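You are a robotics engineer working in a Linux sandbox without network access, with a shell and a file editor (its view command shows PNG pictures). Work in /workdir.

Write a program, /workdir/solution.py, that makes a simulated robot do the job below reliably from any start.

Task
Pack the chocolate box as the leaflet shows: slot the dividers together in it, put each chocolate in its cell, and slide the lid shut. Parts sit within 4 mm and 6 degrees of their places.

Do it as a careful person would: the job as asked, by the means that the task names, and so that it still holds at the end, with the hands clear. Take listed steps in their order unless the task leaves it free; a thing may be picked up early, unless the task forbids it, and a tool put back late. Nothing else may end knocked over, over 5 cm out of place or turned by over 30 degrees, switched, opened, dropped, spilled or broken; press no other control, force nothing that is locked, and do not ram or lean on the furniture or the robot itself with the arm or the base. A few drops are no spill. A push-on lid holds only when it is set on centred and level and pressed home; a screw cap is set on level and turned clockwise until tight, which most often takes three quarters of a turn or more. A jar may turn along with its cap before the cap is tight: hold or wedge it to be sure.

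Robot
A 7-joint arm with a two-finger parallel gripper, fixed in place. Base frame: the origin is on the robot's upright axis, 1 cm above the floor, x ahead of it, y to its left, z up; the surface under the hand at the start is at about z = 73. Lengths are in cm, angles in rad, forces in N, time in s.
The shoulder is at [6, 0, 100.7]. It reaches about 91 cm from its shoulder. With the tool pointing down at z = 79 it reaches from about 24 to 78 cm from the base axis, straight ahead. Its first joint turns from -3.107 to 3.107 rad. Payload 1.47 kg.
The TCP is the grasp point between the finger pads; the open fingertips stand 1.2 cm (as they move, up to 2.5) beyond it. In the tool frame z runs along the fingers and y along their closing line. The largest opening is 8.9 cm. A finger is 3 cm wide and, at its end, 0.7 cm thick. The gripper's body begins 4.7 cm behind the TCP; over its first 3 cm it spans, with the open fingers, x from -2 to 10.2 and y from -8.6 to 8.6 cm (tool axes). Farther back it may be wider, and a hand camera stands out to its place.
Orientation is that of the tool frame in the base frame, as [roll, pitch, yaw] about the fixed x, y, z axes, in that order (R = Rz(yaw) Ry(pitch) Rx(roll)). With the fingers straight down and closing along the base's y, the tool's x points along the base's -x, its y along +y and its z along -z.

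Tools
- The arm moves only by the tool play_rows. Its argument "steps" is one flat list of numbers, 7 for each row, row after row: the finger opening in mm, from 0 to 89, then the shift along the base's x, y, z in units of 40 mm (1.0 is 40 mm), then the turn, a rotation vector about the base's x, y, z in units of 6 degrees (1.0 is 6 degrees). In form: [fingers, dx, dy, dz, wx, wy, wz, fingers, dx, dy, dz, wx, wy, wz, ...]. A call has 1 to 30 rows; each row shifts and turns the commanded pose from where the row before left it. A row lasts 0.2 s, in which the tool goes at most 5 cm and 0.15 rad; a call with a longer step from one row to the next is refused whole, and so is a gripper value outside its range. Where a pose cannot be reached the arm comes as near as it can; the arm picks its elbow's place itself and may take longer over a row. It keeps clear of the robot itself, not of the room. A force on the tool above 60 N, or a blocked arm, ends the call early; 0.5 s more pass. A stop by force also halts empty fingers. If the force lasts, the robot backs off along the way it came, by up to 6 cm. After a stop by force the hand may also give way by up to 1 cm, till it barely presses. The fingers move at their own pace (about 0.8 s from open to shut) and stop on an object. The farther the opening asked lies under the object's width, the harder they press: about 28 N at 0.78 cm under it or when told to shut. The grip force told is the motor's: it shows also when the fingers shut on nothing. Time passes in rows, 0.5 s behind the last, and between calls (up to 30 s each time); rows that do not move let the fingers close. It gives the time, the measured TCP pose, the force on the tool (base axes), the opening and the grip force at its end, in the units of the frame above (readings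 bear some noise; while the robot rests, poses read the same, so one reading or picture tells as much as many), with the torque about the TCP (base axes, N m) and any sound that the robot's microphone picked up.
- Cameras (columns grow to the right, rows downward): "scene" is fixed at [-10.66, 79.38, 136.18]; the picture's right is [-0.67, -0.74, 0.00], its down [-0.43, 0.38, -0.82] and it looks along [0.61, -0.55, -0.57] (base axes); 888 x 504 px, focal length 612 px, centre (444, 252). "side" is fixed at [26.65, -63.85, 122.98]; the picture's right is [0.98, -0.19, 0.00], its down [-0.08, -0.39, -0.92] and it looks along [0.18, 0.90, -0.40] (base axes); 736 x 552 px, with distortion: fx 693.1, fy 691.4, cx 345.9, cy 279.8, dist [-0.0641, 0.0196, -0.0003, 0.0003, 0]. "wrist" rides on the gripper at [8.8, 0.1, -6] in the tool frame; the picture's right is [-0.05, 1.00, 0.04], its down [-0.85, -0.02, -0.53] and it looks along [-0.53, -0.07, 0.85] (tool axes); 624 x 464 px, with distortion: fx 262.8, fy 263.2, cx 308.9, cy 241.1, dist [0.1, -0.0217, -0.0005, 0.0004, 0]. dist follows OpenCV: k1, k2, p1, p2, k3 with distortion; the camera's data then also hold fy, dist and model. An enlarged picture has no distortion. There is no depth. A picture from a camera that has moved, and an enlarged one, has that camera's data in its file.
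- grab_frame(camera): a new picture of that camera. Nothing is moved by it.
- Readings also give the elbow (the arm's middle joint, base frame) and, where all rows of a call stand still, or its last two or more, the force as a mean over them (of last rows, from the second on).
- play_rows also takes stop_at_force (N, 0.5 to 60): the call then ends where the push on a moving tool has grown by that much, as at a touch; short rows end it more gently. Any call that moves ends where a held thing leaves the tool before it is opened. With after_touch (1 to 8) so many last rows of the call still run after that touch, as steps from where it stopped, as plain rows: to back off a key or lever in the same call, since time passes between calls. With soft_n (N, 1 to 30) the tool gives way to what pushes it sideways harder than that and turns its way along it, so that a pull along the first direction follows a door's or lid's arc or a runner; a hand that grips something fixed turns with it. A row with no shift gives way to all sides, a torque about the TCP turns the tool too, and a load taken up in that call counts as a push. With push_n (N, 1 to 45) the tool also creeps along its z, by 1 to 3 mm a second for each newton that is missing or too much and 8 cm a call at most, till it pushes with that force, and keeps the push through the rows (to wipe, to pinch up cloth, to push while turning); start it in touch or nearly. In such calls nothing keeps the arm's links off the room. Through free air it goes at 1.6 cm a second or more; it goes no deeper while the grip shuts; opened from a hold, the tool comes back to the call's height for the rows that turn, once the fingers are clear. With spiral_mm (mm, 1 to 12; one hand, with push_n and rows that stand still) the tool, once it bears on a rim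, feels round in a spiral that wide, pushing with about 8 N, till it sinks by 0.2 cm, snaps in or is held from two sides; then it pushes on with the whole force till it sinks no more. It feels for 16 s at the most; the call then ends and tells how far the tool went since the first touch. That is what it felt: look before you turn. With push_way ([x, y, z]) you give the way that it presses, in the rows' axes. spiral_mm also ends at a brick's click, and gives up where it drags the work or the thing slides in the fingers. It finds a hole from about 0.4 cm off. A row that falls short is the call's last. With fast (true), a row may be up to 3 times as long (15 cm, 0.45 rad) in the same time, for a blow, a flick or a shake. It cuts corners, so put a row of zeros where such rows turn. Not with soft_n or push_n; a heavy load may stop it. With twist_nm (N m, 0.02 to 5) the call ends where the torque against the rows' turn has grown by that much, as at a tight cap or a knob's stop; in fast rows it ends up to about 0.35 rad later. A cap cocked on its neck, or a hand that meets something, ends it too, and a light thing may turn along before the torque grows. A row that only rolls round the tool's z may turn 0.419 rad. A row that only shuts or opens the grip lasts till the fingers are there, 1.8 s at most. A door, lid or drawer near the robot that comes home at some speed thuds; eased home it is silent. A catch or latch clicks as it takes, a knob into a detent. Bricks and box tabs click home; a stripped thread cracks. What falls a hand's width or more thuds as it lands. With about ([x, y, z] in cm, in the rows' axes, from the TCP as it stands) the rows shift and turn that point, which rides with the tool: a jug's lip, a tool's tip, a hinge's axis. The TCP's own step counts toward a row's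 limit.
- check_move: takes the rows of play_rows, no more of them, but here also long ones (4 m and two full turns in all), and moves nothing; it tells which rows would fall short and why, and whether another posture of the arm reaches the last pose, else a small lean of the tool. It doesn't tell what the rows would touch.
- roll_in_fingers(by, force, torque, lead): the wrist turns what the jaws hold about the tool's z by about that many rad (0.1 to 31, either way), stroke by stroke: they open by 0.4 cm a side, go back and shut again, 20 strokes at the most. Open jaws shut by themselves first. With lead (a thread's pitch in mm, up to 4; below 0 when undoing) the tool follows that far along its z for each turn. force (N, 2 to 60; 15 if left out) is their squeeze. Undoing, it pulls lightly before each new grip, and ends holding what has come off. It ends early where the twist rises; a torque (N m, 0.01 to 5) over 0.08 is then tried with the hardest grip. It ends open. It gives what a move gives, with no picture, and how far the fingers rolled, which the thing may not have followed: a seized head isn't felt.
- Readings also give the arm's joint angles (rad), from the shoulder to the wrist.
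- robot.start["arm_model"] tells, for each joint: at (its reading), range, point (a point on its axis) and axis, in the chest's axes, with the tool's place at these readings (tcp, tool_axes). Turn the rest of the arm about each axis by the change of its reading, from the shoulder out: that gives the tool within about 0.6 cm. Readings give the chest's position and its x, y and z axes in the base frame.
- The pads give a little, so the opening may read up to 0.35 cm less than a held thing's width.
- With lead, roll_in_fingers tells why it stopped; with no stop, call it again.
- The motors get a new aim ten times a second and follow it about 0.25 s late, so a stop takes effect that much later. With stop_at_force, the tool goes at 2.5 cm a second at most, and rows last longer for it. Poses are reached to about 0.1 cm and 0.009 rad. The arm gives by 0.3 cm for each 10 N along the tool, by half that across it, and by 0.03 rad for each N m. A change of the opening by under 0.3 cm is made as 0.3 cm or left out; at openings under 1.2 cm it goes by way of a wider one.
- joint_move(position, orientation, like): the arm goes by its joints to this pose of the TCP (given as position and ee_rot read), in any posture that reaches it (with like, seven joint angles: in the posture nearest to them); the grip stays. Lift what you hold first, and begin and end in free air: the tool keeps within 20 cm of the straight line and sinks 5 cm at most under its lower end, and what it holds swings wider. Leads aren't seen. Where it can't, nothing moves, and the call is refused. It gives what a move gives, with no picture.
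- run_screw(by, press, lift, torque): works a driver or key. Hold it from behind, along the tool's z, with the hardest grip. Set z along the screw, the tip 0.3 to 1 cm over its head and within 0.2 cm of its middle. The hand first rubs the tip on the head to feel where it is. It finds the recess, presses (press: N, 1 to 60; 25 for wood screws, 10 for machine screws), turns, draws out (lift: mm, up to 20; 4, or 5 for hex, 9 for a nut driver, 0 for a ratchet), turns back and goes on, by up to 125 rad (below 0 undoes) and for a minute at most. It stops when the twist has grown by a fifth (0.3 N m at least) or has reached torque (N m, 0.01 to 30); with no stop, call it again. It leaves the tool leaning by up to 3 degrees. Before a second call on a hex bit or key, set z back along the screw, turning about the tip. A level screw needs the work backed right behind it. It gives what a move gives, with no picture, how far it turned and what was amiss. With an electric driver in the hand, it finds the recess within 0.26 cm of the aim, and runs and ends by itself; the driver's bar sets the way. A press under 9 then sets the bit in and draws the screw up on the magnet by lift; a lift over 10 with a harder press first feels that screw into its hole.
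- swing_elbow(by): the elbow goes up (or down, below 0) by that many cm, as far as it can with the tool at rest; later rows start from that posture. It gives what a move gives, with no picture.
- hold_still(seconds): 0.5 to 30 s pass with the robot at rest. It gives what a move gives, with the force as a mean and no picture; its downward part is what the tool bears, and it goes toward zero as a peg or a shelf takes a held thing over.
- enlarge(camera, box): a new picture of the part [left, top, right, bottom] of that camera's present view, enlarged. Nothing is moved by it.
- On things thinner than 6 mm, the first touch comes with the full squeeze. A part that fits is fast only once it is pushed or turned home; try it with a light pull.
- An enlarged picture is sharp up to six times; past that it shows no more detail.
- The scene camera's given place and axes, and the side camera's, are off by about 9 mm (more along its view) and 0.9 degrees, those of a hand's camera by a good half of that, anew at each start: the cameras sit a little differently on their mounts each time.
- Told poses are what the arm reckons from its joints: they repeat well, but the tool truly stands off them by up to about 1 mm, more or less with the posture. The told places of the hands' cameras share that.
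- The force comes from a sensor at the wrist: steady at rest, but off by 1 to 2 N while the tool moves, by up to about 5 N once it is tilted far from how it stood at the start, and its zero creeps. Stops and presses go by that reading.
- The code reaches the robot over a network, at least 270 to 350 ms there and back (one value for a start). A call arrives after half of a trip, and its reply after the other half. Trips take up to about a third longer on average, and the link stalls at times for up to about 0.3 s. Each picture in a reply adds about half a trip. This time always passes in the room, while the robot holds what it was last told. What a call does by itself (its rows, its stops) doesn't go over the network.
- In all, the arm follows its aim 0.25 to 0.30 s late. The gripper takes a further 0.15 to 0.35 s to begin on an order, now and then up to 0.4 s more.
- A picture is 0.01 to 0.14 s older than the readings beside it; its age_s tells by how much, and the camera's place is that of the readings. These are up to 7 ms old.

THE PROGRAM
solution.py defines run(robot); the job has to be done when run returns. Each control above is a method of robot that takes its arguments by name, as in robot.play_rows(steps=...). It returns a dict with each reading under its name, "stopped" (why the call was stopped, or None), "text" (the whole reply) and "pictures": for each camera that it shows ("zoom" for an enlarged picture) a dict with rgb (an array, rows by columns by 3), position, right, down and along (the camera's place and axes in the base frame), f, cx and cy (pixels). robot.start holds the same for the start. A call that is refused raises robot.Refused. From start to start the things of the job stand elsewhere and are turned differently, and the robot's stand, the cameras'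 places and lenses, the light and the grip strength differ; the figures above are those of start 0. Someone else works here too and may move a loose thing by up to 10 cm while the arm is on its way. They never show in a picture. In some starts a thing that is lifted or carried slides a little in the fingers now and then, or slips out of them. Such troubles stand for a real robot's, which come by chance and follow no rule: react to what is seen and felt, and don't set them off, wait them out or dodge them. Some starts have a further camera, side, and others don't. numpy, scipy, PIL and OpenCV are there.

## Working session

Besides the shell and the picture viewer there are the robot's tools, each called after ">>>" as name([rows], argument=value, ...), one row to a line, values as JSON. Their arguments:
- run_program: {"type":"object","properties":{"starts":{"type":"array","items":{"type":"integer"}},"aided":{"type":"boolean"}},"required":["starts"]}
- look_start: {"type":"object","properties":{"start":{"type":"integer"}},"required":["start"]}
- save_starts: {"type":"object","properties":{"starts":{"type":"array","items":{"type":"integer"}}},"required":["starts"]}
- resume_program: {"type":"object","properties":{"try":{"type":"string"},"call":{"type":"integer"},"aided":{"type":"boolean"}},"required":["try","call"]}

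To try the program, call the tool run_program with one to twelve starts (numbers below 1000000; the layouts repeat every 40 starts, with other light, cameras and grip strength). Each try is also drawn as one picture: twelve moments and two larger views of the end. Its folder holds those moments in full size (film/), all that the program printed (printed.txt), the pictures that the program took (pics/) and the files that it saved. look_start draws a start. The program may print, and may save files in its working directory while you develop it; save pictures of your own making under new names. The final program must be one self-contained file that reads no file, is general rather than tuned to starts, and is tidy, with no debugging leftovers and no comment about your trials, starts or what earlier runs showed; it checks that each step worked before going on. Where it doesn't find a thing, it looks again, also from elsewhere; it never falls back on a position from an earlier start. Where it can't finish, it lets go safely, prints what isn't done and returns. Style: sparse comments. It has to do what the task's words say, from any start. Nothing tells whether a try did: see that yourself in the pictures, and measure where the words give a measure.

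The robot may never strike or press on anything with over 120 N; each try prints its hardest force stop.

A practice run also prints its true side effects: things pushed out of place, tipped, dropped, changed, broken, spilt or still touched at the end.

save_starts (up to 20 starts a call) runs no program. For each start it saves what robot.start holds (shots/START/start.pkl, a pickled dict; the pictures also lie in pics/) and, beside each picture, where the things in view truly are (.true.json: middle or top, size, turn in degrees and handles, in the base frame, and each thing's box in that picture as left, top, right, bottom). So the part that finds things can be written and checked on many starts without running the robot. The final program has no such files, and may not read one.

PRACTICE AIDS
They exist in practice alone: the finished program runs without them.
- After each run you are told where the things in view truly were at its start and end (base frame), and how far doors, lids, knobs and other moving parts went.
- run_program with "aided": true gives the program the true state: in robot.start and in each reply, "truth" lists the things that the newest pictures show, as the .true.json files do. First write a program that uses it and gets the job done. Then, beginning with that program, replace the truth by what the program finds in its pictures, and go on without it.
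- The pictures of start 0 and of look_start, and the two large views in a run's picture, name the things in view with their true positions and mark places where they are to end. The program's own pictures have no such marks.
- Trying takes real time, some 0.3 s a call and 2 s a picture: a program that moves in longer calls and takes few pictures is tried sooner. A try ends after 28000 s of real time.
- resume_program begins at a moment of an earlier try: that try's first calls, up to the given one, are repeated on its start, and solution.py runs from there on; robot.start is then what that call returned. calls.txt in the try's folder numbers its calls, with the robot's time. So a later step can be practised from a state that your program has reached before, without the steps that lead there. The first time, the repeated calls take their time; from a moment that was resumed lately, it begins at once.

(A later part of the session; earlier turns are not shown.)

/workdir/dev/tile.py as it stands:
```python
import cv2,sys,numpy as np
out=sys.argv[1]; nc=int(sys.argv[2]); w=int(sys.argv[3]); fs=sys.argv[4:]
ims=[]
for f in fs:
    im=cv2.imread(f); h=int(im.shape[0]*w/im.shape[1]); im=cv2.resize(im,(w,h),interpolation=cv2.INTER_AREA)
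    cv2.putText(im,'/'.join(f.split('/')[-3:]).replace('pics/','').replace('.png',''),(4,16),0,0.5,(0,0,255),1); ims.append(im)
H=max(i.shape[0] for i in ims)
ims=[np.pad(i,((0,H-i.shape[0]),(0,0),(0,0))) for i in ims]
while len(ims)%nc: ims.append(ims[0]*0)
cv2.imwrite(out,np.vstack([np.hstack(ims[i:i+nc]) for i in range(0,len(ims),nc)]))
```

```bash
cd /workdir; R=runs/008_start0; head -8 $R/printed.txt | cut -c1-200; python3 dev/tile.py viz/m.png 3 560 $R/x0[23569]*.jpg $R/x13*.jpg
```

```text
 settled 0 [ 0.   -0.02 -0.01] [-0.002 -0.002  0.004]
down [42.6  31.22 79.01] [0.2, -0.2, 0.1] [0.04, 0.01, 0.0] 1.59 0.2 {}
box [42.6  31.22 79.03] [0.0, -0.4, 0.2] [0.15, 0.03, -0.01] 0.81 27.9 {}
lifted [42.58 31.22 79.95] [0.2, -0.3, -3.1] [-0.01, 0.17, 0.0] 0.81 27.5 {}
   truth [('chocolate', [47.5, 33.6, 76.3], 91.0, 0), ('chocolate', [65.7, 56.0, 85.3], -68.0, 0)]
moved [40.55 27.57 80.12] [0.1, -0.3, -2.8] [-0.1, 0.02, 0.0] 0.81 27.6 {}
   truth [('chocolate', [41.1, 33.0, 76.4], 150.0, 0)]
   truth [('chocolate', [41.2, 33.4, 75.7], 150.0, 2), ('dark choc', [45.7, 28.0, 74.9], 161.0, 2), ('gold foil', [42.0, 30.1, 75.2], 8.0, 2), ('white cho', [38.0, 32.6, 75.0], 73.0, 2), ('red foil ',
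```

View /workdir/viz/m.png

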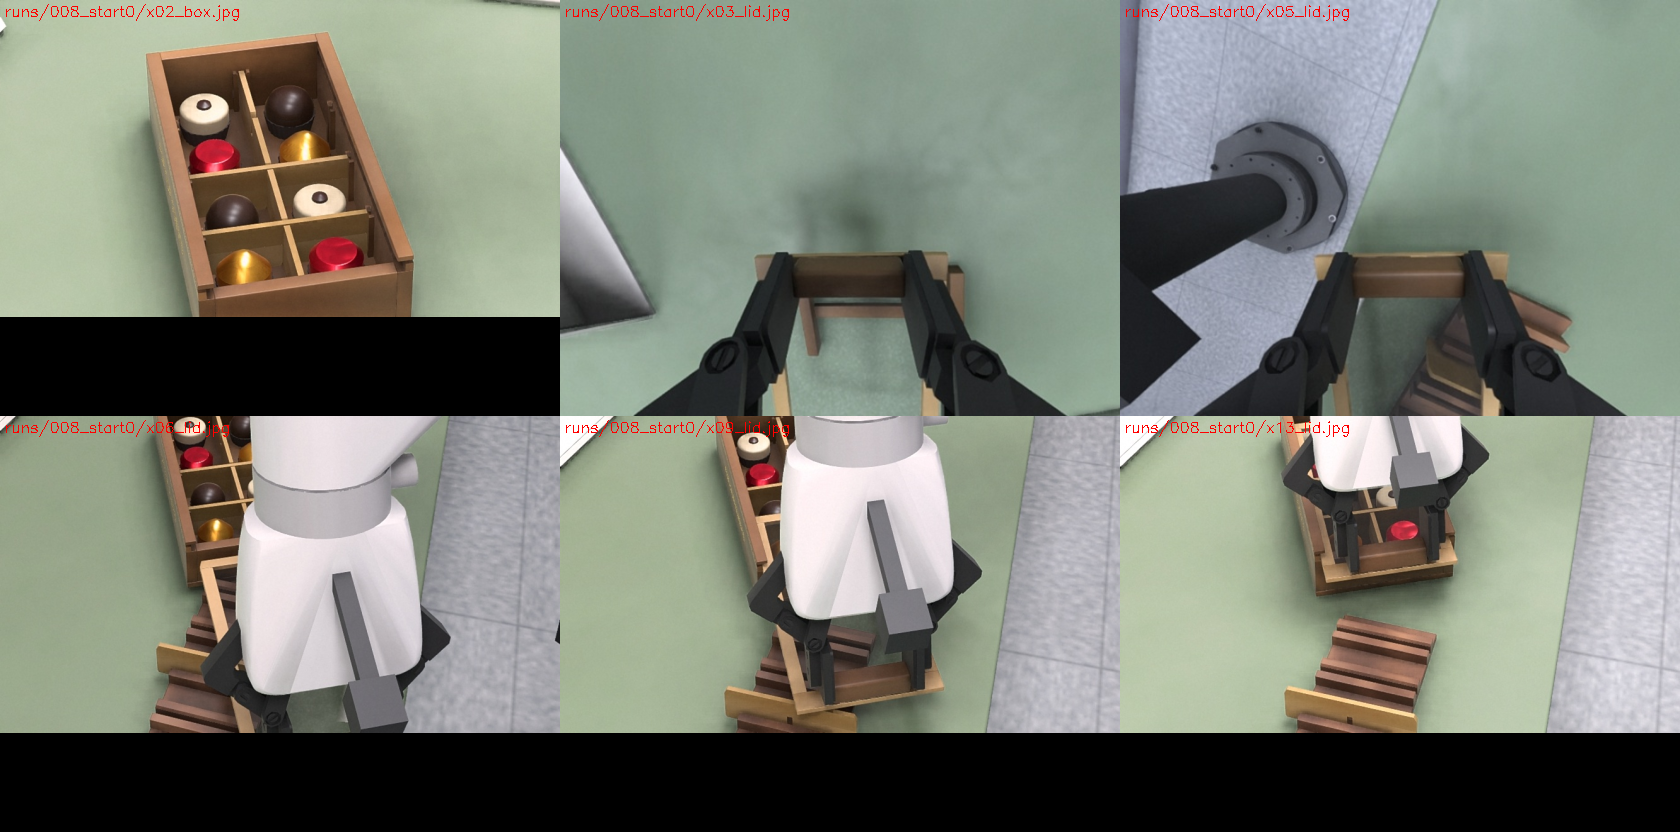

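```bash
cd /workdir && ls && cat src/a_base.py && cat exp/lib0.py
```

```text
dev
exp
pics
runs
shots
solution.py
src
start0
viz
"""Packs the chocolate box: dividers, chocolates as the leaflet's chart shows, then the lid."""
import itertools
import math

import cv2
import numpy as np
from scipy import ndimage
from scipy.optimize import least_squares, linear_sum_assignment
from scipy.spatial.transform import Rotation

X, Y, Z = np.eye(3)
DEG = math.pi / 180


class Trouble(Exception):
    """A step that could not be done."""


# ---------------------------------------------------------------- geometry

def vec(*values):
    return np.array(values, float)


def unit(v):
    return v / (np.linalg.norm(v, axis=-1, keepdims=True) + 1e-12)


def norm(v):
    return float(np.linalg.norm(v))


def wrap(angle, period=2 * math.pi):
    return (angle + period / 2) % period - period / 2


def heading(v):
    return math.atan2(v[1], v[0])


def toward(angle):
    return vec(math.cos(angle), math.sin(angle), 0)


def turn(rotvec):
    return cv2.Rodrigues(np.asarray(rotvec, float))[0]


def turn_of(matrix):
    return Rotation.from_matrix(matrix).as_rotvec()


class Pose:
    """A rigid placement; `a @ b` chains placements and `a(points)` maps points."""

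    def __init__(self, p=(0, 0, 0), R=np.eye(3)):
        self.p, self.R = np.array(p, float), np.array(R, float)

    def __matmul__(self, other):
        return Pose(self(other.p), self.R @ other.R)

    def __call__(self, points):
        return np.asarray(points, float) @ self.R.T + self.p

    def inv(self):
        return Pose(-self.p @ self.R, self.R.T)

    def moved(self, shift):
        return Pose(self.p + shift, self.R)

    def nudged(self, six):
        return Pose(self.p + six[:3], turn(six[3:6]) @ self.R)

    def gap(self, other):
        return norm(self.p - other.p), norm(turn_of(self.R @ other.R.T))

    @property
    def yaw(self):
        return heading(self.R[:, 0])

    @property
    def tilt(self):
        return math.acos(min(1.0, abs(self.R[2, 2])))


def level(p, yaw):
    return Pose(p, turn(Z * yaw))


def pointing_down(yaw):
    return turn(Z * yaw) @ np.diag([1.0, -1.0, -1.0])

import pickle
class Arm0:
    def __init__(s,robot):
        s.robot=robot; s.note(robot.start); s.aim=s.pose; s.grip=min(8.9,s.last['opening']+0.03); s.sh=vec(6,0,100.7); s.log=[]
    def note(s,r):
        s.last=r; s.pose=Pose(r['position'],Rotation.from_euler('xyz',r['ee_rot']).as_matrix()); return r
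    def play(s,poses,grip=None,**k):
        if grip is not None: s.grip=grip
        for i in range(0,len(poses),30):
            rows=[]
            for q in poses[i:i+30]:
                rows+=[s.grip*10,*((q.p-s.aim.p)/4),*(turn_of(q.R@s.aim.R.T)/(6*DEG))]; s.aim=q
            r=s.note(s.robot.play_rows(steps=[float(v) for v in rows],**k))
            if r['stopped']:
                print('STOP',r['text'].split('\n')[0][:300],r['stopped'],np.round(s.pose.p,2),r['force']); s.aim=s.pose; break
        return r
    def line(s,goal,step=2.0,rest=1,**k):
        a=s.aim; d,t=a.gap(goal); n=max(1,int(math.ceil(max(d/step,t/0.12))))
        w=turn_of(goal.R@a.R.T)
        return s.play([Pose(a.p+(goal.p-a.p)*i/n,turn(w*i/n)@a.R) for i in range(1,n+1)]+[goal]*rest,**k)
    def cyl(s,q):
        d=q.p-s.sh; az=heading(d); R=turn(-Z*az)@q.R
        ax=np.cross(-Z,R[:,2]); lean=unit(ax)*math.atan2(norm(ax),-R[2,2])
        return np.r_[norm(d[:2]),az,q.p[2],heading((turn(-lean)@R)[:,0]),lean[:2]]
    def uncyl(s,c):
        p=s.sh+c[0]*toward(c[1]); p[2]=c[2]
        return Pose(p,turn(Z*c[1])@turn([c[4],c[5],0])@pointing_down(c[3]))
    def swing(s,goal,rest=2,step=4.5,**k):
        a,b=s.cyl(s.aim),s.cyl(goal); n=1
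        while True:
            P=[s.uncyl(a+(b-a)*i/n) for i in range(n+1)]
            g=np.array([p.gap(q) for p,q in zip(P,P[1:])]).max(0)
            if g[0]<step and g[1]<0.145: break
            n+=1
        return s.play(P[1:]+[goal]*rest,**k)
    def jaws(s,w): return s.play([s.aim],grip=w)
    def err(s,tag=''):
        print(tag,'err',np.round(s.pose.p-s.aim.p,2),np.round(turn_of(s.pose.R@s.aim.R.T),3),'p',np.round(s.pose.p,2),'F',s.last.get('mean force',s.last['force']),'T',s.last['torque'],'o',s.last['opening'],s.last['finger_force'],'q',s.last['joint angles'][2],s.last['joint angles'][6],{k:v for k,v in s.last.items() if k not in KNOWN})
    def shot(s,tag,cam='wrist',box=None):
        r=s.robot.grab_frame(camera=cam) if box is None else s.robot.enlarge(camera=cam,box=[int(v) for v in box])
        pic=list(r['pictures'].values())[0]
        s.log.append(dict(tag=tag,cam=cam,pic=pic,p=s.pose.p,R=s.pose.R,opening=s.last['opening'],truth=r.get('truth'),q=s.last['joint angles']))
        cv2.imwrite('x%02d_%s.jpg'%(len(s.log)-1,tag),pic['rgb'][:,:,::-1])
        return r
    def zoom(s,tag,cam,pt,size):
        c=s.cams[cam]; d=np.array(pt)-c['position']; z=d@c['along']
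        u=c['cx']+c['f']*(d@c['right'])/z; v=c['cy']+c['f']*(d@c['down'])/z; h=c['f']*size/z/2; H,W=c['rgb'].shape[:2]
        u=np.clip(u,h,W-h); v=np.clip(v,h*H/W,H-h*H/W)
        return s.shot(tag,cam,[u-h,v-h*H/W,u+h,v+h*H/W])
    def save(s): pickle.dump(s.log,open('log.pkl','wb'))
KNOWN=['stopped', 'text', 'time', 'position', 'ee_rot', 'force','mean force', 'torque', 'opening', 'finger_force', 'joint angles', 'elbow', "joints allow a turn about the tool's z of", 'chest position', 'chest axes', 'truth', 'pictures']
def viewpose(T,dist,yaw,pitch=0.0,roll=0.0,off=18*DEG):
    R=pointing_down(yaw)@turn(Y*pitch)@turn(X*roll)
    return Pose(T-R@(vec(8.8,0,-6)+dist*vec(-math.sin(off),0,math.cos(off))),R)
def named(th,n): return [t for t in th if t['name']==n]
def show(r,*names):
    print('   truth',[(t['name'][:9],t['centre'],t['yaw'],t['tilt']) for t in r['truth'] if any(n in t['name'] for n in names)])
FIX0=Pose([0.5035,0.3691,0.0855],turn([0.0063,-0.0084,0.0041]))
def wzoom(a,tag,pt,size):
    c=a.cams['wrist']; st=a.robot.start
    cam=a.pose@Pose(st['position'],Rotation.from_euler('xyz',st['ee_rot']).as_matrix()).inv()@Pose(c['position'],np.c_[c['right'],c['down'],c['along']])@FIX0
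    d=cam.inv()(pt); u=c['cx']+c['f']*d[0]/d[2]; v=c['cy']+c['f']*d[1]/d[2]; h=c['f']*size/d[2]/2; H,W=c['rgb'].shape[:2]
    h=min(h,W/2); u=np.clip(u,h,W-h); v=np.clip(v,h*H/W,H-h*H/W)
    return a.shot(tag,'wrist',[u-h,v-h*H/W,u+h,v+h*H/W])
```

```bash
cd /workdir && cat dev/common.py dev/geo0.py dev/geo1.py dev/geo2.py && cat exp/e4.py
```

```text
import json,pickle,numpy as np,glob,cv2,os
def truth(s):
    th={}
    for f in sorted(glob.glob(f'/workdir/shots/{s}/pics/*.true.json')):
        for t in json.load(open(f))['things']:
            th[(t['name'],tuple(t['centre']))]=t
    return list(th.values())
def start(s): return pickle.load(open(f'/workdir/shots/{s}/start.pkl','rb'))
def named(th,n): return [t for t in th if t['name']==n]
def loadpic(p):
    p=p.replace('.png','')
    d=json.load(open(p+'.json')); d={k:(np.array(v,float) if isinstance(v,list) else v) for k,v in d.items()}
    d['rgb']=cv2.imread(p+'.png')[:,:,::-1].copy(); return d
import sys; exec(open('/workdir/src/a_base.py').read())
from common import *
class V:
    def __init__(s,pic):
        s.pic=pic; s.rgb=pic['rgb']; u,_,vt=np.linalg.svd(np.c_[pic['right'],pic['down'],pic['along']]); s.told=Pose(pic['position'],u@vt)
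        s.f=vec(pic['f'],pic.get('fy',pic['f'])); s.c=vec(pic['cx'],pic['cy']); s.k=np.array(pic.get('dist',np.zeros(5)),float); s.fix=Pose()
        g=s.rgb.astype(np.float32); s.feat=cv2.GaussianBlur(2*g[...,0]-g[...,1],(0,0),0.7); s.dc=vec(0,0); s.df=1
    def proj(s,P):
        q=(s.told@s.fix).inv()(P); x,y=q[...,0]/q[...,2],q[...,1]/q[...,2]; r=x*x+y*y; k=s.k; m=1+k[0]*r+k[1]*r*r
        return np.stack([x*m+2*k[2]*x*y+k[3]*(r+2*x*x),y*m+k[2]*(r+2*y*y)+2*k[3]*x*y],-1)*s.f*s.df+s.c+s.dc
    def ray(s,uv):
        n=cv2.undistortPoints(((np.array(uv,float).reshape(-1,1,2)-s.c-s.dc)/s.f/s.df),np.eye(3),s.k).reshape(-1,2); P=s.told@s.fix
        return P.p,np.c_[n,np.ones(len(n))]@P.R.T
def six(v): return Pose(v[:3],turn(v[3:6]))
def edges(g):
    L,W,H,wx,wy,h2=g; a,b=L/2,W/2; E=[]
    for s in(1,-1):
        E+=[((-a,s*b,H),(a-1.2,s*b,H),(0,-s,0)),((-a+wx,s*(b-wy),H),(a-1.2,s*(b-wy),H),(0,s,0))]
    E+=[((-a,-b,H),(-a,b,H),(1,0,0)),((-a+wx,-b+wy,H),(-a+wx,b-wy,H),(-1,0,0)),((a,-b+1.5,h2),(a,b-1.5,h2),(-1,0,0)),((a-wx,-b+1.5,h2),(a-wx,b-1.5,h2),(1,0,0))]
    t=np.linspace(.04,.96,25)[:,None]
    return np.vstack([np.array(p)*(1-t)+np.array(q)*t for p,q,n in E]),np.vstack([np.tile(unit(np.subtract(q,p)),(25,1)) for p,q,n in E]),np.vstack([np.tile(n,(25,1)) for p,q,n in E])
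def match(v,P,T,N,rng):
    u=v.proj(P); t=unit(v.proj(P+.01*T)-u); n=np.c_[-t[:,1],t[:,0]]; n*=np.sign(((v.proj(P+.01*N)-u)*n).sum(1))[:,None]
    o=np.arange(-rng-1,rng+1.01,.5); G=(u[:,None,None]+o[None,:,None,None]*n[:,None,None]+np.arange(-2,3)[None,None,:,None]*t[:,None,None]).astype(np.float32)
    pr=ndimage.map_coordinates(v.feat,[G[...,1],G[...,0]],order=1,cval=np.nan).mean(2); d=pr[:,2:]-pr[:,:-2]; ok=np.isfinite(d).all(1); d=np.nan_to_num(d)
    i=d[:,1:-1].argmax(1)+1; k=np.arange(len(d)); a,b,c=d[k,i-1],d[k,i],d[k,i+1]; ok&=(b>5)&(b>=a)&(b>=c)
    off=o[i+1]+.5*.5*(a-c)/np.minimum(a-2*b+c,-1e-6)
    return u+off[:,None]*n,n,ok
if __name__=='__main__':
  log=pickle.load(open('/workdir/runs/005_start0/log.pkl','rb'))
  for tag in('box','boxz'):
   for free in (0,1):
    vs=[V(l['pic']) for l in log if l['tag']==tag]
    x=np.r_[np.zeros(6),47.6,33.3,73,0,0,92*DEG,19.5,10.65,.75,.75,3.85,0,0,0]
    def state(x):
        for v in vs: v.fix=six(x[:6]); v.dc=x[17:19]*free; v.df=1+x[19]*free
        B=Pose(x[6:9],turn([x[9],x[10],0])@turn(Z*x[11])); P,T,N=edges([x[12],x[13],4.68,x[14],x[15],x[16]]); return B(P),T@B.R.T,N@B.R.T
    x0=x.copy()
    for rng in(20,14,8,4,2,2):
        S=state(x); M=[match(v,*S,rng) for v in vs]
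        def res(x):
            P=state(x)[0]; return np.concatenate([((v.proj(P)-m)*n).sum(1)[ok] for v,(m,n,ok) in zip(vs,M)]+[np.repeat((x-x0)[12:],20)*(30 if rng>5 else 0.001)])
        r=least_squares(res,x,loss='cauchy',f_scale=rng/5); x=r.x
    print(tag,free,'fix',x[:6].round(4),'box',x[6:12].round(4),'geo',x[12:17].round(3),'intr',x[17:].round(4),'med',np.median(abs(r.fun)).round(3))
    P=state(x)[0]; print('   per view',[np.median(abs(((v.proj(P)-m)*n).sum(1)[ok])).round(2).item() for v,(m,n,ok) in zip(vs,M)])
    if not free: np.save('/workdir/dev/x_%s.npy'%tag,x)
  print({k:v for k,v in log[0]['pic'].items() if k!='rgb'},{k:v for k,v in log[1]['pic'].items() if k!='rgb'},log[1]['pic']['rgb'].shape)
from geo0 import *
def ortho(v,o,ax,ay,xr,yr,ppc,gain=1.0,grid=0.5):
    xs=np.arange(xr[0],xr[1],1/ppc); ys=np.arange(yr[1],yr[0],-1/ppc)
    P=np.array(o)+xs[None,:,None]*np.array(ax)+ys[:,None,None]*np.array(ay); uv=v.proj(P).astype(np.float32)
    im=cv2.remap(v.rgb[:,:,::-1],uv[...,0],uv[...,1],cv2.INTER_CUBIC); im=np.clip(im*float(gain),0,255).astype(np.uint8); ov=im.copy()
    for x in np.arange(np.ceil(xr[0]/grid)*grid,xr[1],grid):
        u=int(round((x-xr[0])*ppc)); cv2.line(ov,(u,0),(u,9999),(255,255,0)); cv2.putText(im,'%g'%round(x,2),(u+1,12),0,.4,(0,0,255)); cv2.putText(ov,'%g'%round(x,2),(u+1,12),0,.4,(0,0,255))
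    for y in np.arange(np.ceil(yr[0]/grid)*grid,yr[1],grid):
        u=int(round((yr[1]-y)*ppc)); cv2.line(ov,(0,u),(9999,u),(255,255,0)); cv2.putText(im,'%g'%round(y,2),(0,u-2),0,.4,(0,0,255)); cv2.putText(ov,'%g'%round(y,2),(0,u-2),0,.4,(0,0,255))
    return cv2.addWeighted(im,.7,ov,.3,0)
def sheet(ims,nc,out='/workdir/viz/m.png'):
    rows=[]
    for i in range(0,len(ims),nc):
        H=max(m.shape[0] for m in ims[i:i+nc]); rows.append(np.hstack([np.pad(m,((0,H-m.shape[0]+4),(0,4),(0,0))) for m in ims[i:i+nc]]))
    W=max(r.shape[1] for r in rows); cv2.imwrite(out,np.vstack([np.pad(r,((0,0),(0,W-r.shape[1]),(0,0))) for r in rows]))
if __name__=='__main__':
    log=pickle.load(open('/workdir/runs/005_start0/log.pkl','rb')); x=np.load('/workdir/dev/x_boxz.npy'); ims=[]
    for i in (27,33,39):
        l=log[i]; v=V(l['pic']); v.fix=six(x[:6]); T=Pose(l['p'],l['R']); h=l['opening']/2+1.6
        ims.append(ortho(v,T([1.5,0,0]),T.R[:,1],T.R[:,2],(-h,h),(-0.5,3),80,2))
    l=log[33]; v=V(l['pic']); v.fix=six(x[:6]); T=Pose(l['p'],l['R'])
    ims.append(ortho(v,T([0,-l['opening']/2,0]),T.R[:,0],T.R[:,2],(-2.5,2.5),(-1,3),100,2))
    v=V(log[32]['pic']); ims.append(ortho(v,T([0,l['opening']/2+.7,0]),T.R[:,0],T.R[:,2],(-3.5,3.5),(-2.5,4.5),90,4))
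    v=V(log[31]['pic']); ims.append(ortho(v,T([1.5,0,0]),T.R[:,1],T.R[:,2],(-4.5,4.5),(-2.5,4.5),90,3))
    sheet(ims,3)
from geo1 import *
log=pickle.load(open('/workdir/runs/006_start0/log.pkl','rb')); x=np.load('/workdir/dev/x_boxz.npy'); ims=[]; s=.9934
B=Pose(x[6:9],turn([x[9],x[10],0])@turn(Z*x[11])); B=Pose(B.p,B.R*s)
def gv(l):
    v=V(l['pic']); v.fix=six(x[:6]); return v
bx,by,bz=B.R.T
ims.append(ortho(gv(log[0]),B([9.8,0,0]),by,bz,(4,6),(3,5.1),200,1.5,.2))
ims.append(ortho(gv(log[2]),B([0,-4.6,0]),bx,bz,(8,10.2),(3,5.1),200,1.5,.2))
ims.append(ortho(gv(log[3]),B([0,-4.35,0]),bx,bz,(3.6,5.6),(0,4.2),150,1.5,.2))
ims.append(ortho(gv(log[3]),B([0,-4.6,0]),bx,bz,(3.6,5.6),(0,4.2),150,1.5,.2))
v=V(loadpic('/workdir/runs/003_start0/pics/011_zoom.png'))
v=gv(log[4])
for c in([49.3,0.5],[52.4,-5],[52.6,4.4],[46.1,3.8]):
    c=vec(*c,73.6); d=c-v.told.p; print('elev',np.degrees(np.arctan2(-d[2]-1.3,norm(d[:2])))); ims.append(ortho(v,c,unit(np.cross(d,Z))*s,Z*s,(-1.8,1.8),(-1,3.4),125,1.5,.25))
sheet(ims,4)
# lid fit
log=pickle.load(open('/workdir/runs/005_start0/log.pkl','rb')); vs=[gv(l) for l in log if l['tag']=='lidz']
def ledges(g):
    L,W,w,w0,w1=g; a,b=L/2,W/2;E=[]
    for k in(1,-1): E+=[((-a+1,k*b,0),(a,k*b,0),(0,-k,0)),((-a+1,k*(b-w),0),(a-2,k*(b-w),0),(0,k,0)),((a,k*3.5,0),(a,k*b,0),(-1,0,0)),((a-w1,k*3.3,0),(a-w1,k*(b-w),0),(1,0,0))]
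    E+=[((-a,-b+.5,-.08),(-a,b-.5,-.08),(1,0,0)),((-a+w0,-b+1,0),(-a+w0,b-1,0),(-1,0,0))]
    t=np.linspace(.04,.96,25)[:,None]
    return np.vstack([np.array(p)*(1-t)+np.array(q)*t for p,q,n in E])*s,np.vstack([np.tile(unit(np.subtract(q,p)),(25,1)) for p,q,n in E]),np.vstack([np.tile(n,(25,1)) for p,q,n in E])
y=np.r_[69.9,14.8,74.35,5*DEG,0,11*DEG,18.75,9.78,.85,.85,1.4]; y0=y.copy()
def state(y):
    Lp=Pose(y[:3],turn(Z*y[5])@turn([y[3],y[4],0])); P,T,N=ledges(y[6:]); return Lp(P),T@Lp.R.T,N@Lp.R.T
for rng in(10,6,4,2,2):
    M=[match(v,*state(y),rng) for v in vs]
    r=least_squares(lambda y:np.concatenate([((v.proj(state(y)[0])-m)*n).sum(1)[ok] for v,(m,n,ok) in zip(vs,M)]),y,loss='cauchy',f_scale=rng/5); y=r.x
print(y.round(3),np.median(abs(r.fun)))
Lp=Pose(y[:3],turn(Z*y[5])@turn([y[3],y[4],0])*s); lx,ly,lz=Lp.R.T
for v in vs: print(Pose(Lp.p,Lp.R/s).inv()(v.told.p))
l6=pickle.load(open('/workdir/runs/006_start0/log.pkl','rb'))
ims+=[ortho(vs[0],Lp([0,0,0]),lx,ly,(6.5,11),(-5.2,5.2),70,1.2),ortho(vs[0],Lp([0,0,1.6]),lx,ly,(6.5,11),(-5.2,5.2),70,1.2),ortho(vs[3],Lp([0,0,1.6]),lx,ly,(6.5,11),(-5.2,5.2),70,1.2),np.vstack([ortho(gv(l6[5]),Lp([0,-4.89,0]),lx,lz,(-9.8,-7.8),(-.9,.6),200,1,.2),ortho(gv(l6[5]),Lp([0,0,0]),lx,ly,(-9.8,-7.8),(-5.4,-3.4),200,1,.2)])]
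sheet(ims,4)

def settle(a,g,tag=''):
    for i in range(5):
        d,t=a.pose.gap(g)
        if d<0.06 and t<0.005: break
        a.aim=a.pose; a.line(g,rest=2)
    a.aim=a.pose; print(tag,'settled',i,np.round(a.pose.p-g.p,2),np.round(turn_of(a.pose.R@g.R.T),3))
def go(a,g,**k):
    a.aim=a.pose; return a.line(g,**k)
def rel(a,d,**k):
    a.aim=a.pose; return a.line(a.pose.moved(d),**k)
def st(a,tag): print(tag,np.round(a.pose.p,2),a.last['force'],a.last['torque'],a.last['opening'],a.last['finger_force'],{k:v for k,v in a.last.items() if k not in KNOWN and 'stopped' not in k})

def run(robot):
    a=Arm0(robot); s=0.9934
    a.cams={c:robot.grab_frame(camera=c)['pictures'][c] for c in('scene','side')}
    B=level([47.5,33.6,73.0],91*DEG)
    G=Pose([-2.3*s,4.975*s,3.55+2.48],pointing_down(0))
    g=B@G; a.swing(g.moved(Z*6),grip=1.6); go(a,g.moved(Z*2)); settle(a,g.moved(Z*2)); rel(a,-Z*2,step=.5,stop_at_force=5); st(a,'down'); a.jaws(0); st(a,'box'); rel(a,Z*1,rest=3); st(a,'lifted'); show(a.zoom('box','scene',B.p+Z*3,30),'e box')
    B=level([41,33,73.0],150*DEG); g=B@G
    go(a,g.moved(Z*1),step=1); st(a,'moved'); show(a.zoom('box','scene',B.p+Z*3,30),'e box'); go(a,g,step=.3,stop_at_force=8); a.jaws(1.6); rel(a,Z*10); show(a.zoom('box','scene',B.p+Z*3,30),'e box','pral','truf')
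    Lp=Pose([69.86,14.815,74.348],turn(Z*.188)@turn([.085,.01,0]))
    G=Pose([8.68*s,0,1.0],pointing_down(0)@turn(Y*15*DEG))@Pose([0,0,-2.28+0.45])
    g=Lp@G; a.aim=a.pose; a.swing(g.moved(Z*7),grip=6.2); go(a,g.moved(Z*2)); settle(a,g.moved(Z*2)); rel(a,-Z*2,step=.5,stop_at_force=5); a.jaws(0); st(a,'lid'); rel(a,Z*6,rest=3); st(a,'lid'); show(a.shot('lid'),'lid'); show(a.zoom('lid','scene',a.pose.p,40),'lid')
    h=B@Pose([(9.8+9.375)*s+1,0,4.25*s])@G; a.aim=a.pose
    a.swing(h.moved(Z*6)); go(a,h); settle(a,h); show(a.shot('lid'),'lid'); show(a.zoom('lid','scene',B([14,0,4]),40),'lid','e box')
    for i in range(7):
        rel(a,-B.R[:,0]*3,step=.5,stop_at_force=6); st(a,'slide'); show(a.zoom('lid','scene',B([10,0,4]),40),'g lid','e box')
    a.jaws(6.2); rel(a,Z*8)
    a.save()
```

View /workdir/start0/pics/000_scene.png

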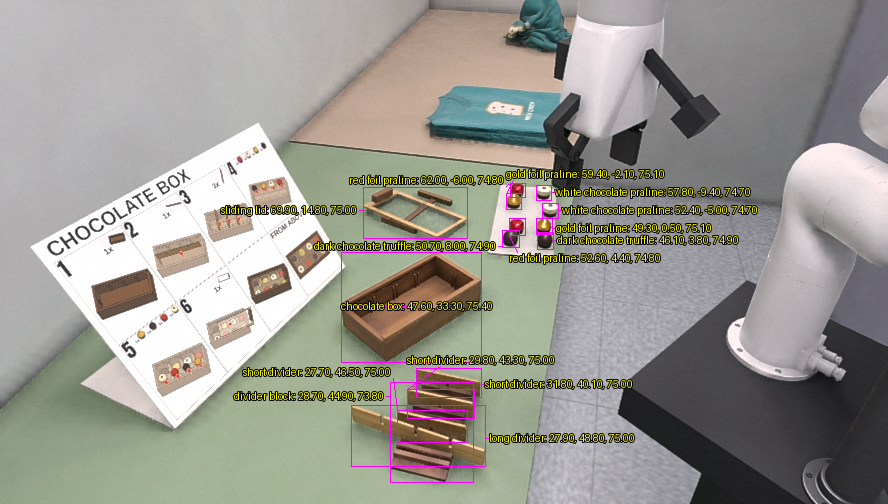

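```bash
cd /workdir && cat dev/mont.py dev/summ3.py dev/tile.py; ls viz; python dev/mont.py scene 0 20; ls -t viz | head -3
```

```text
import pickle,numpy as np,cv2,sys
cam=sys.argv[1]; a,b=int(sys.argv[2]),int(sys.argv[3])
ims=[]
for s in range(a,b):
    d=pickle.load(open(f'shots/{s}/start.pkl','rb'))
    im=d['pictures'][cam]['rgb'][:,:,::-1].copy()
    im=cv2.resize(im,(660,400),interpolation=cv2.INTER_AREA)
    cv2.putText(im,str(s),(5,25),0,0.8,(0,0,255),2)
    ims.append(im)
while len(ims)%3: ims.append(ims[0]*0)
cv2.imwrite('viz/m.png',np.vstack([np.hstack(ims[i:i+3]) for i in range(0,len(ims),3)]))
from common import *
def u(y): return np.array([np.cos(np.radians(y)),np.sin(np.radians(y))])
sh=np.array([6,0])
ims=[]
for s in range(40):
    th=truth(s); d=start(s)
    sh=np.array(d['arm_model']['point'][0][:2])+d['chest position'][:2]
    b=named(th,'chocolate box')[0]; l=named(th,'sliding lid')[0]; L=named(th,'long divider')[0]; S=named(th,'short divider')
    h=np.array(l['centre'][:2])+u(l['yaw'])*(l['size'][0]/2-0.9)
    rad=np.degrees(np.arctan2(*(h-sh)[::-1]))
    e=np.array(b['centre'][:2])+u(b['yaw'])*28
    D=[L]+S; gaps=[]
    for i,a in enumerate(D):
        g=99
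        for j,c in enumerate(D):
            if i==j or (i>0 and j==0): continue
            pa=np.array(a['centre'][:2])+np.linspace(-1.5,1.5,7)[:,None]*u(a['yaw']); pc=np.array(c['centre'][:2])+np.linspace(-.5,.5,100)[:,None]*u(c['yaw'])*c['size'][0]
            g=min(g,np.linalg.norm(pa[:,None]-pc[None],axis=2).min())
        gaps.append(round(float(g),1))
    C=np.array([t['centre'][:2] for t in th if 'pral' in t['name'] or 'truf' in t['name']])
    dd=np.linalg.norm(C[:,None]-C[None],axis=2)+np.eye(len(C))*99
    print(s,'sh',sh,d['chest position'][2],'handle r %.0f relyaw %.0f'%(np.linalg.norm(h-sh),(l['yaw']-rad+180)%360-180),'entry r %.0f'%np.linalg.norm(e-sh),'long r %.0f'%np.linalg.norm(L['centre'][:2]-sh),'gaps',gaps,'choc min %.1f rmax %.0f'%(dd.min(),np.linalg.norm(C-sh,axis=1).max()),'side' in d['pictures'])
    im=np.full((330,390,3),255,np.uint8)
    def P(p): return (int((p[0]+20)*3.2),int(330-(p[1]+15)*3.2))
    cv2.circle(im,P(sh),int(72*3.2),(200,200,200))
    for t in th:
        c=np.array(t['centre'][:2]); a=u(t['yaw'])*t['size'][0]/2; bb=u(t['yaw']+90)*t['size'][1]/2
        col={'chocolate box':(0,0,200),'sliding lid':(200,0,0)}.get(t['name'],(0,0,0))
        cv2.polylines(im,[np.array([P(c+a+bb),P(c+a-bb),P(c-a-bb),P(c-a+bb)])],True,col)
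    cv2.circle(im,P(h),3,(200,0,0),-1); cv2.line(im,P(b['centre']),P(e),(0,0,200)); cv2.putText(im,str(s),(5,320),0,.7,(0,0,0)); cv2.rectangle(im,(0,0),(389,329),(0,0,0))
    ims.append(im)
cv2.imwrite('viz/m.png',np.vstack([np.hstack(ims[i:i+5]) for i in range(0,20,5)]))
cv2.imwrite('viz/m2.png',np.vstack([np.hstack(ims[i:i+5]) for i in range(20,40,5)]))
import cv2,sys,numpy as np
out=sys.argv[1]; nc=int(sys.argv[2]); w=int(sys.argv[3]); fs=sys.argv[4:]
ims=[]
for f in fs:
    im=cv2.imread(f); h=int(im.shape[0]*w/im.shape[1]); im=cv2.resize(im,(w,h),interpolation=cv2.INTER_AREA)
    cv2.putText(im,'/'.join(f.split('/')[-3:]).replace('pics/','').replace('.png',''),(4,16),0,0.5,(0,0,255),1); ims.append(im)
H=max(i.shape[0] for i in ims)
ims=[np.pad(i,((0,H-i.shape[0]),(0,0),(0,0))) for i in ims]
while len(ims)%nc: ims.append(ims[0]*0)
cv2.imwrite(out,np.vstack([np.hstack(ims[i:i+nc]) for i in range(0,len(ims),nc)]))
m.png
m2.png
m.png
m2.png
```

```bash
cd /workdir && python dev/mont.py scene 0 12 && cp viz/m.png viz/a.png && python dev/mont.py side 0 9 && cp viz/m.png viz/b.png && cd dev && python summ3.py >/dev/null
```

```text
(no output)
```

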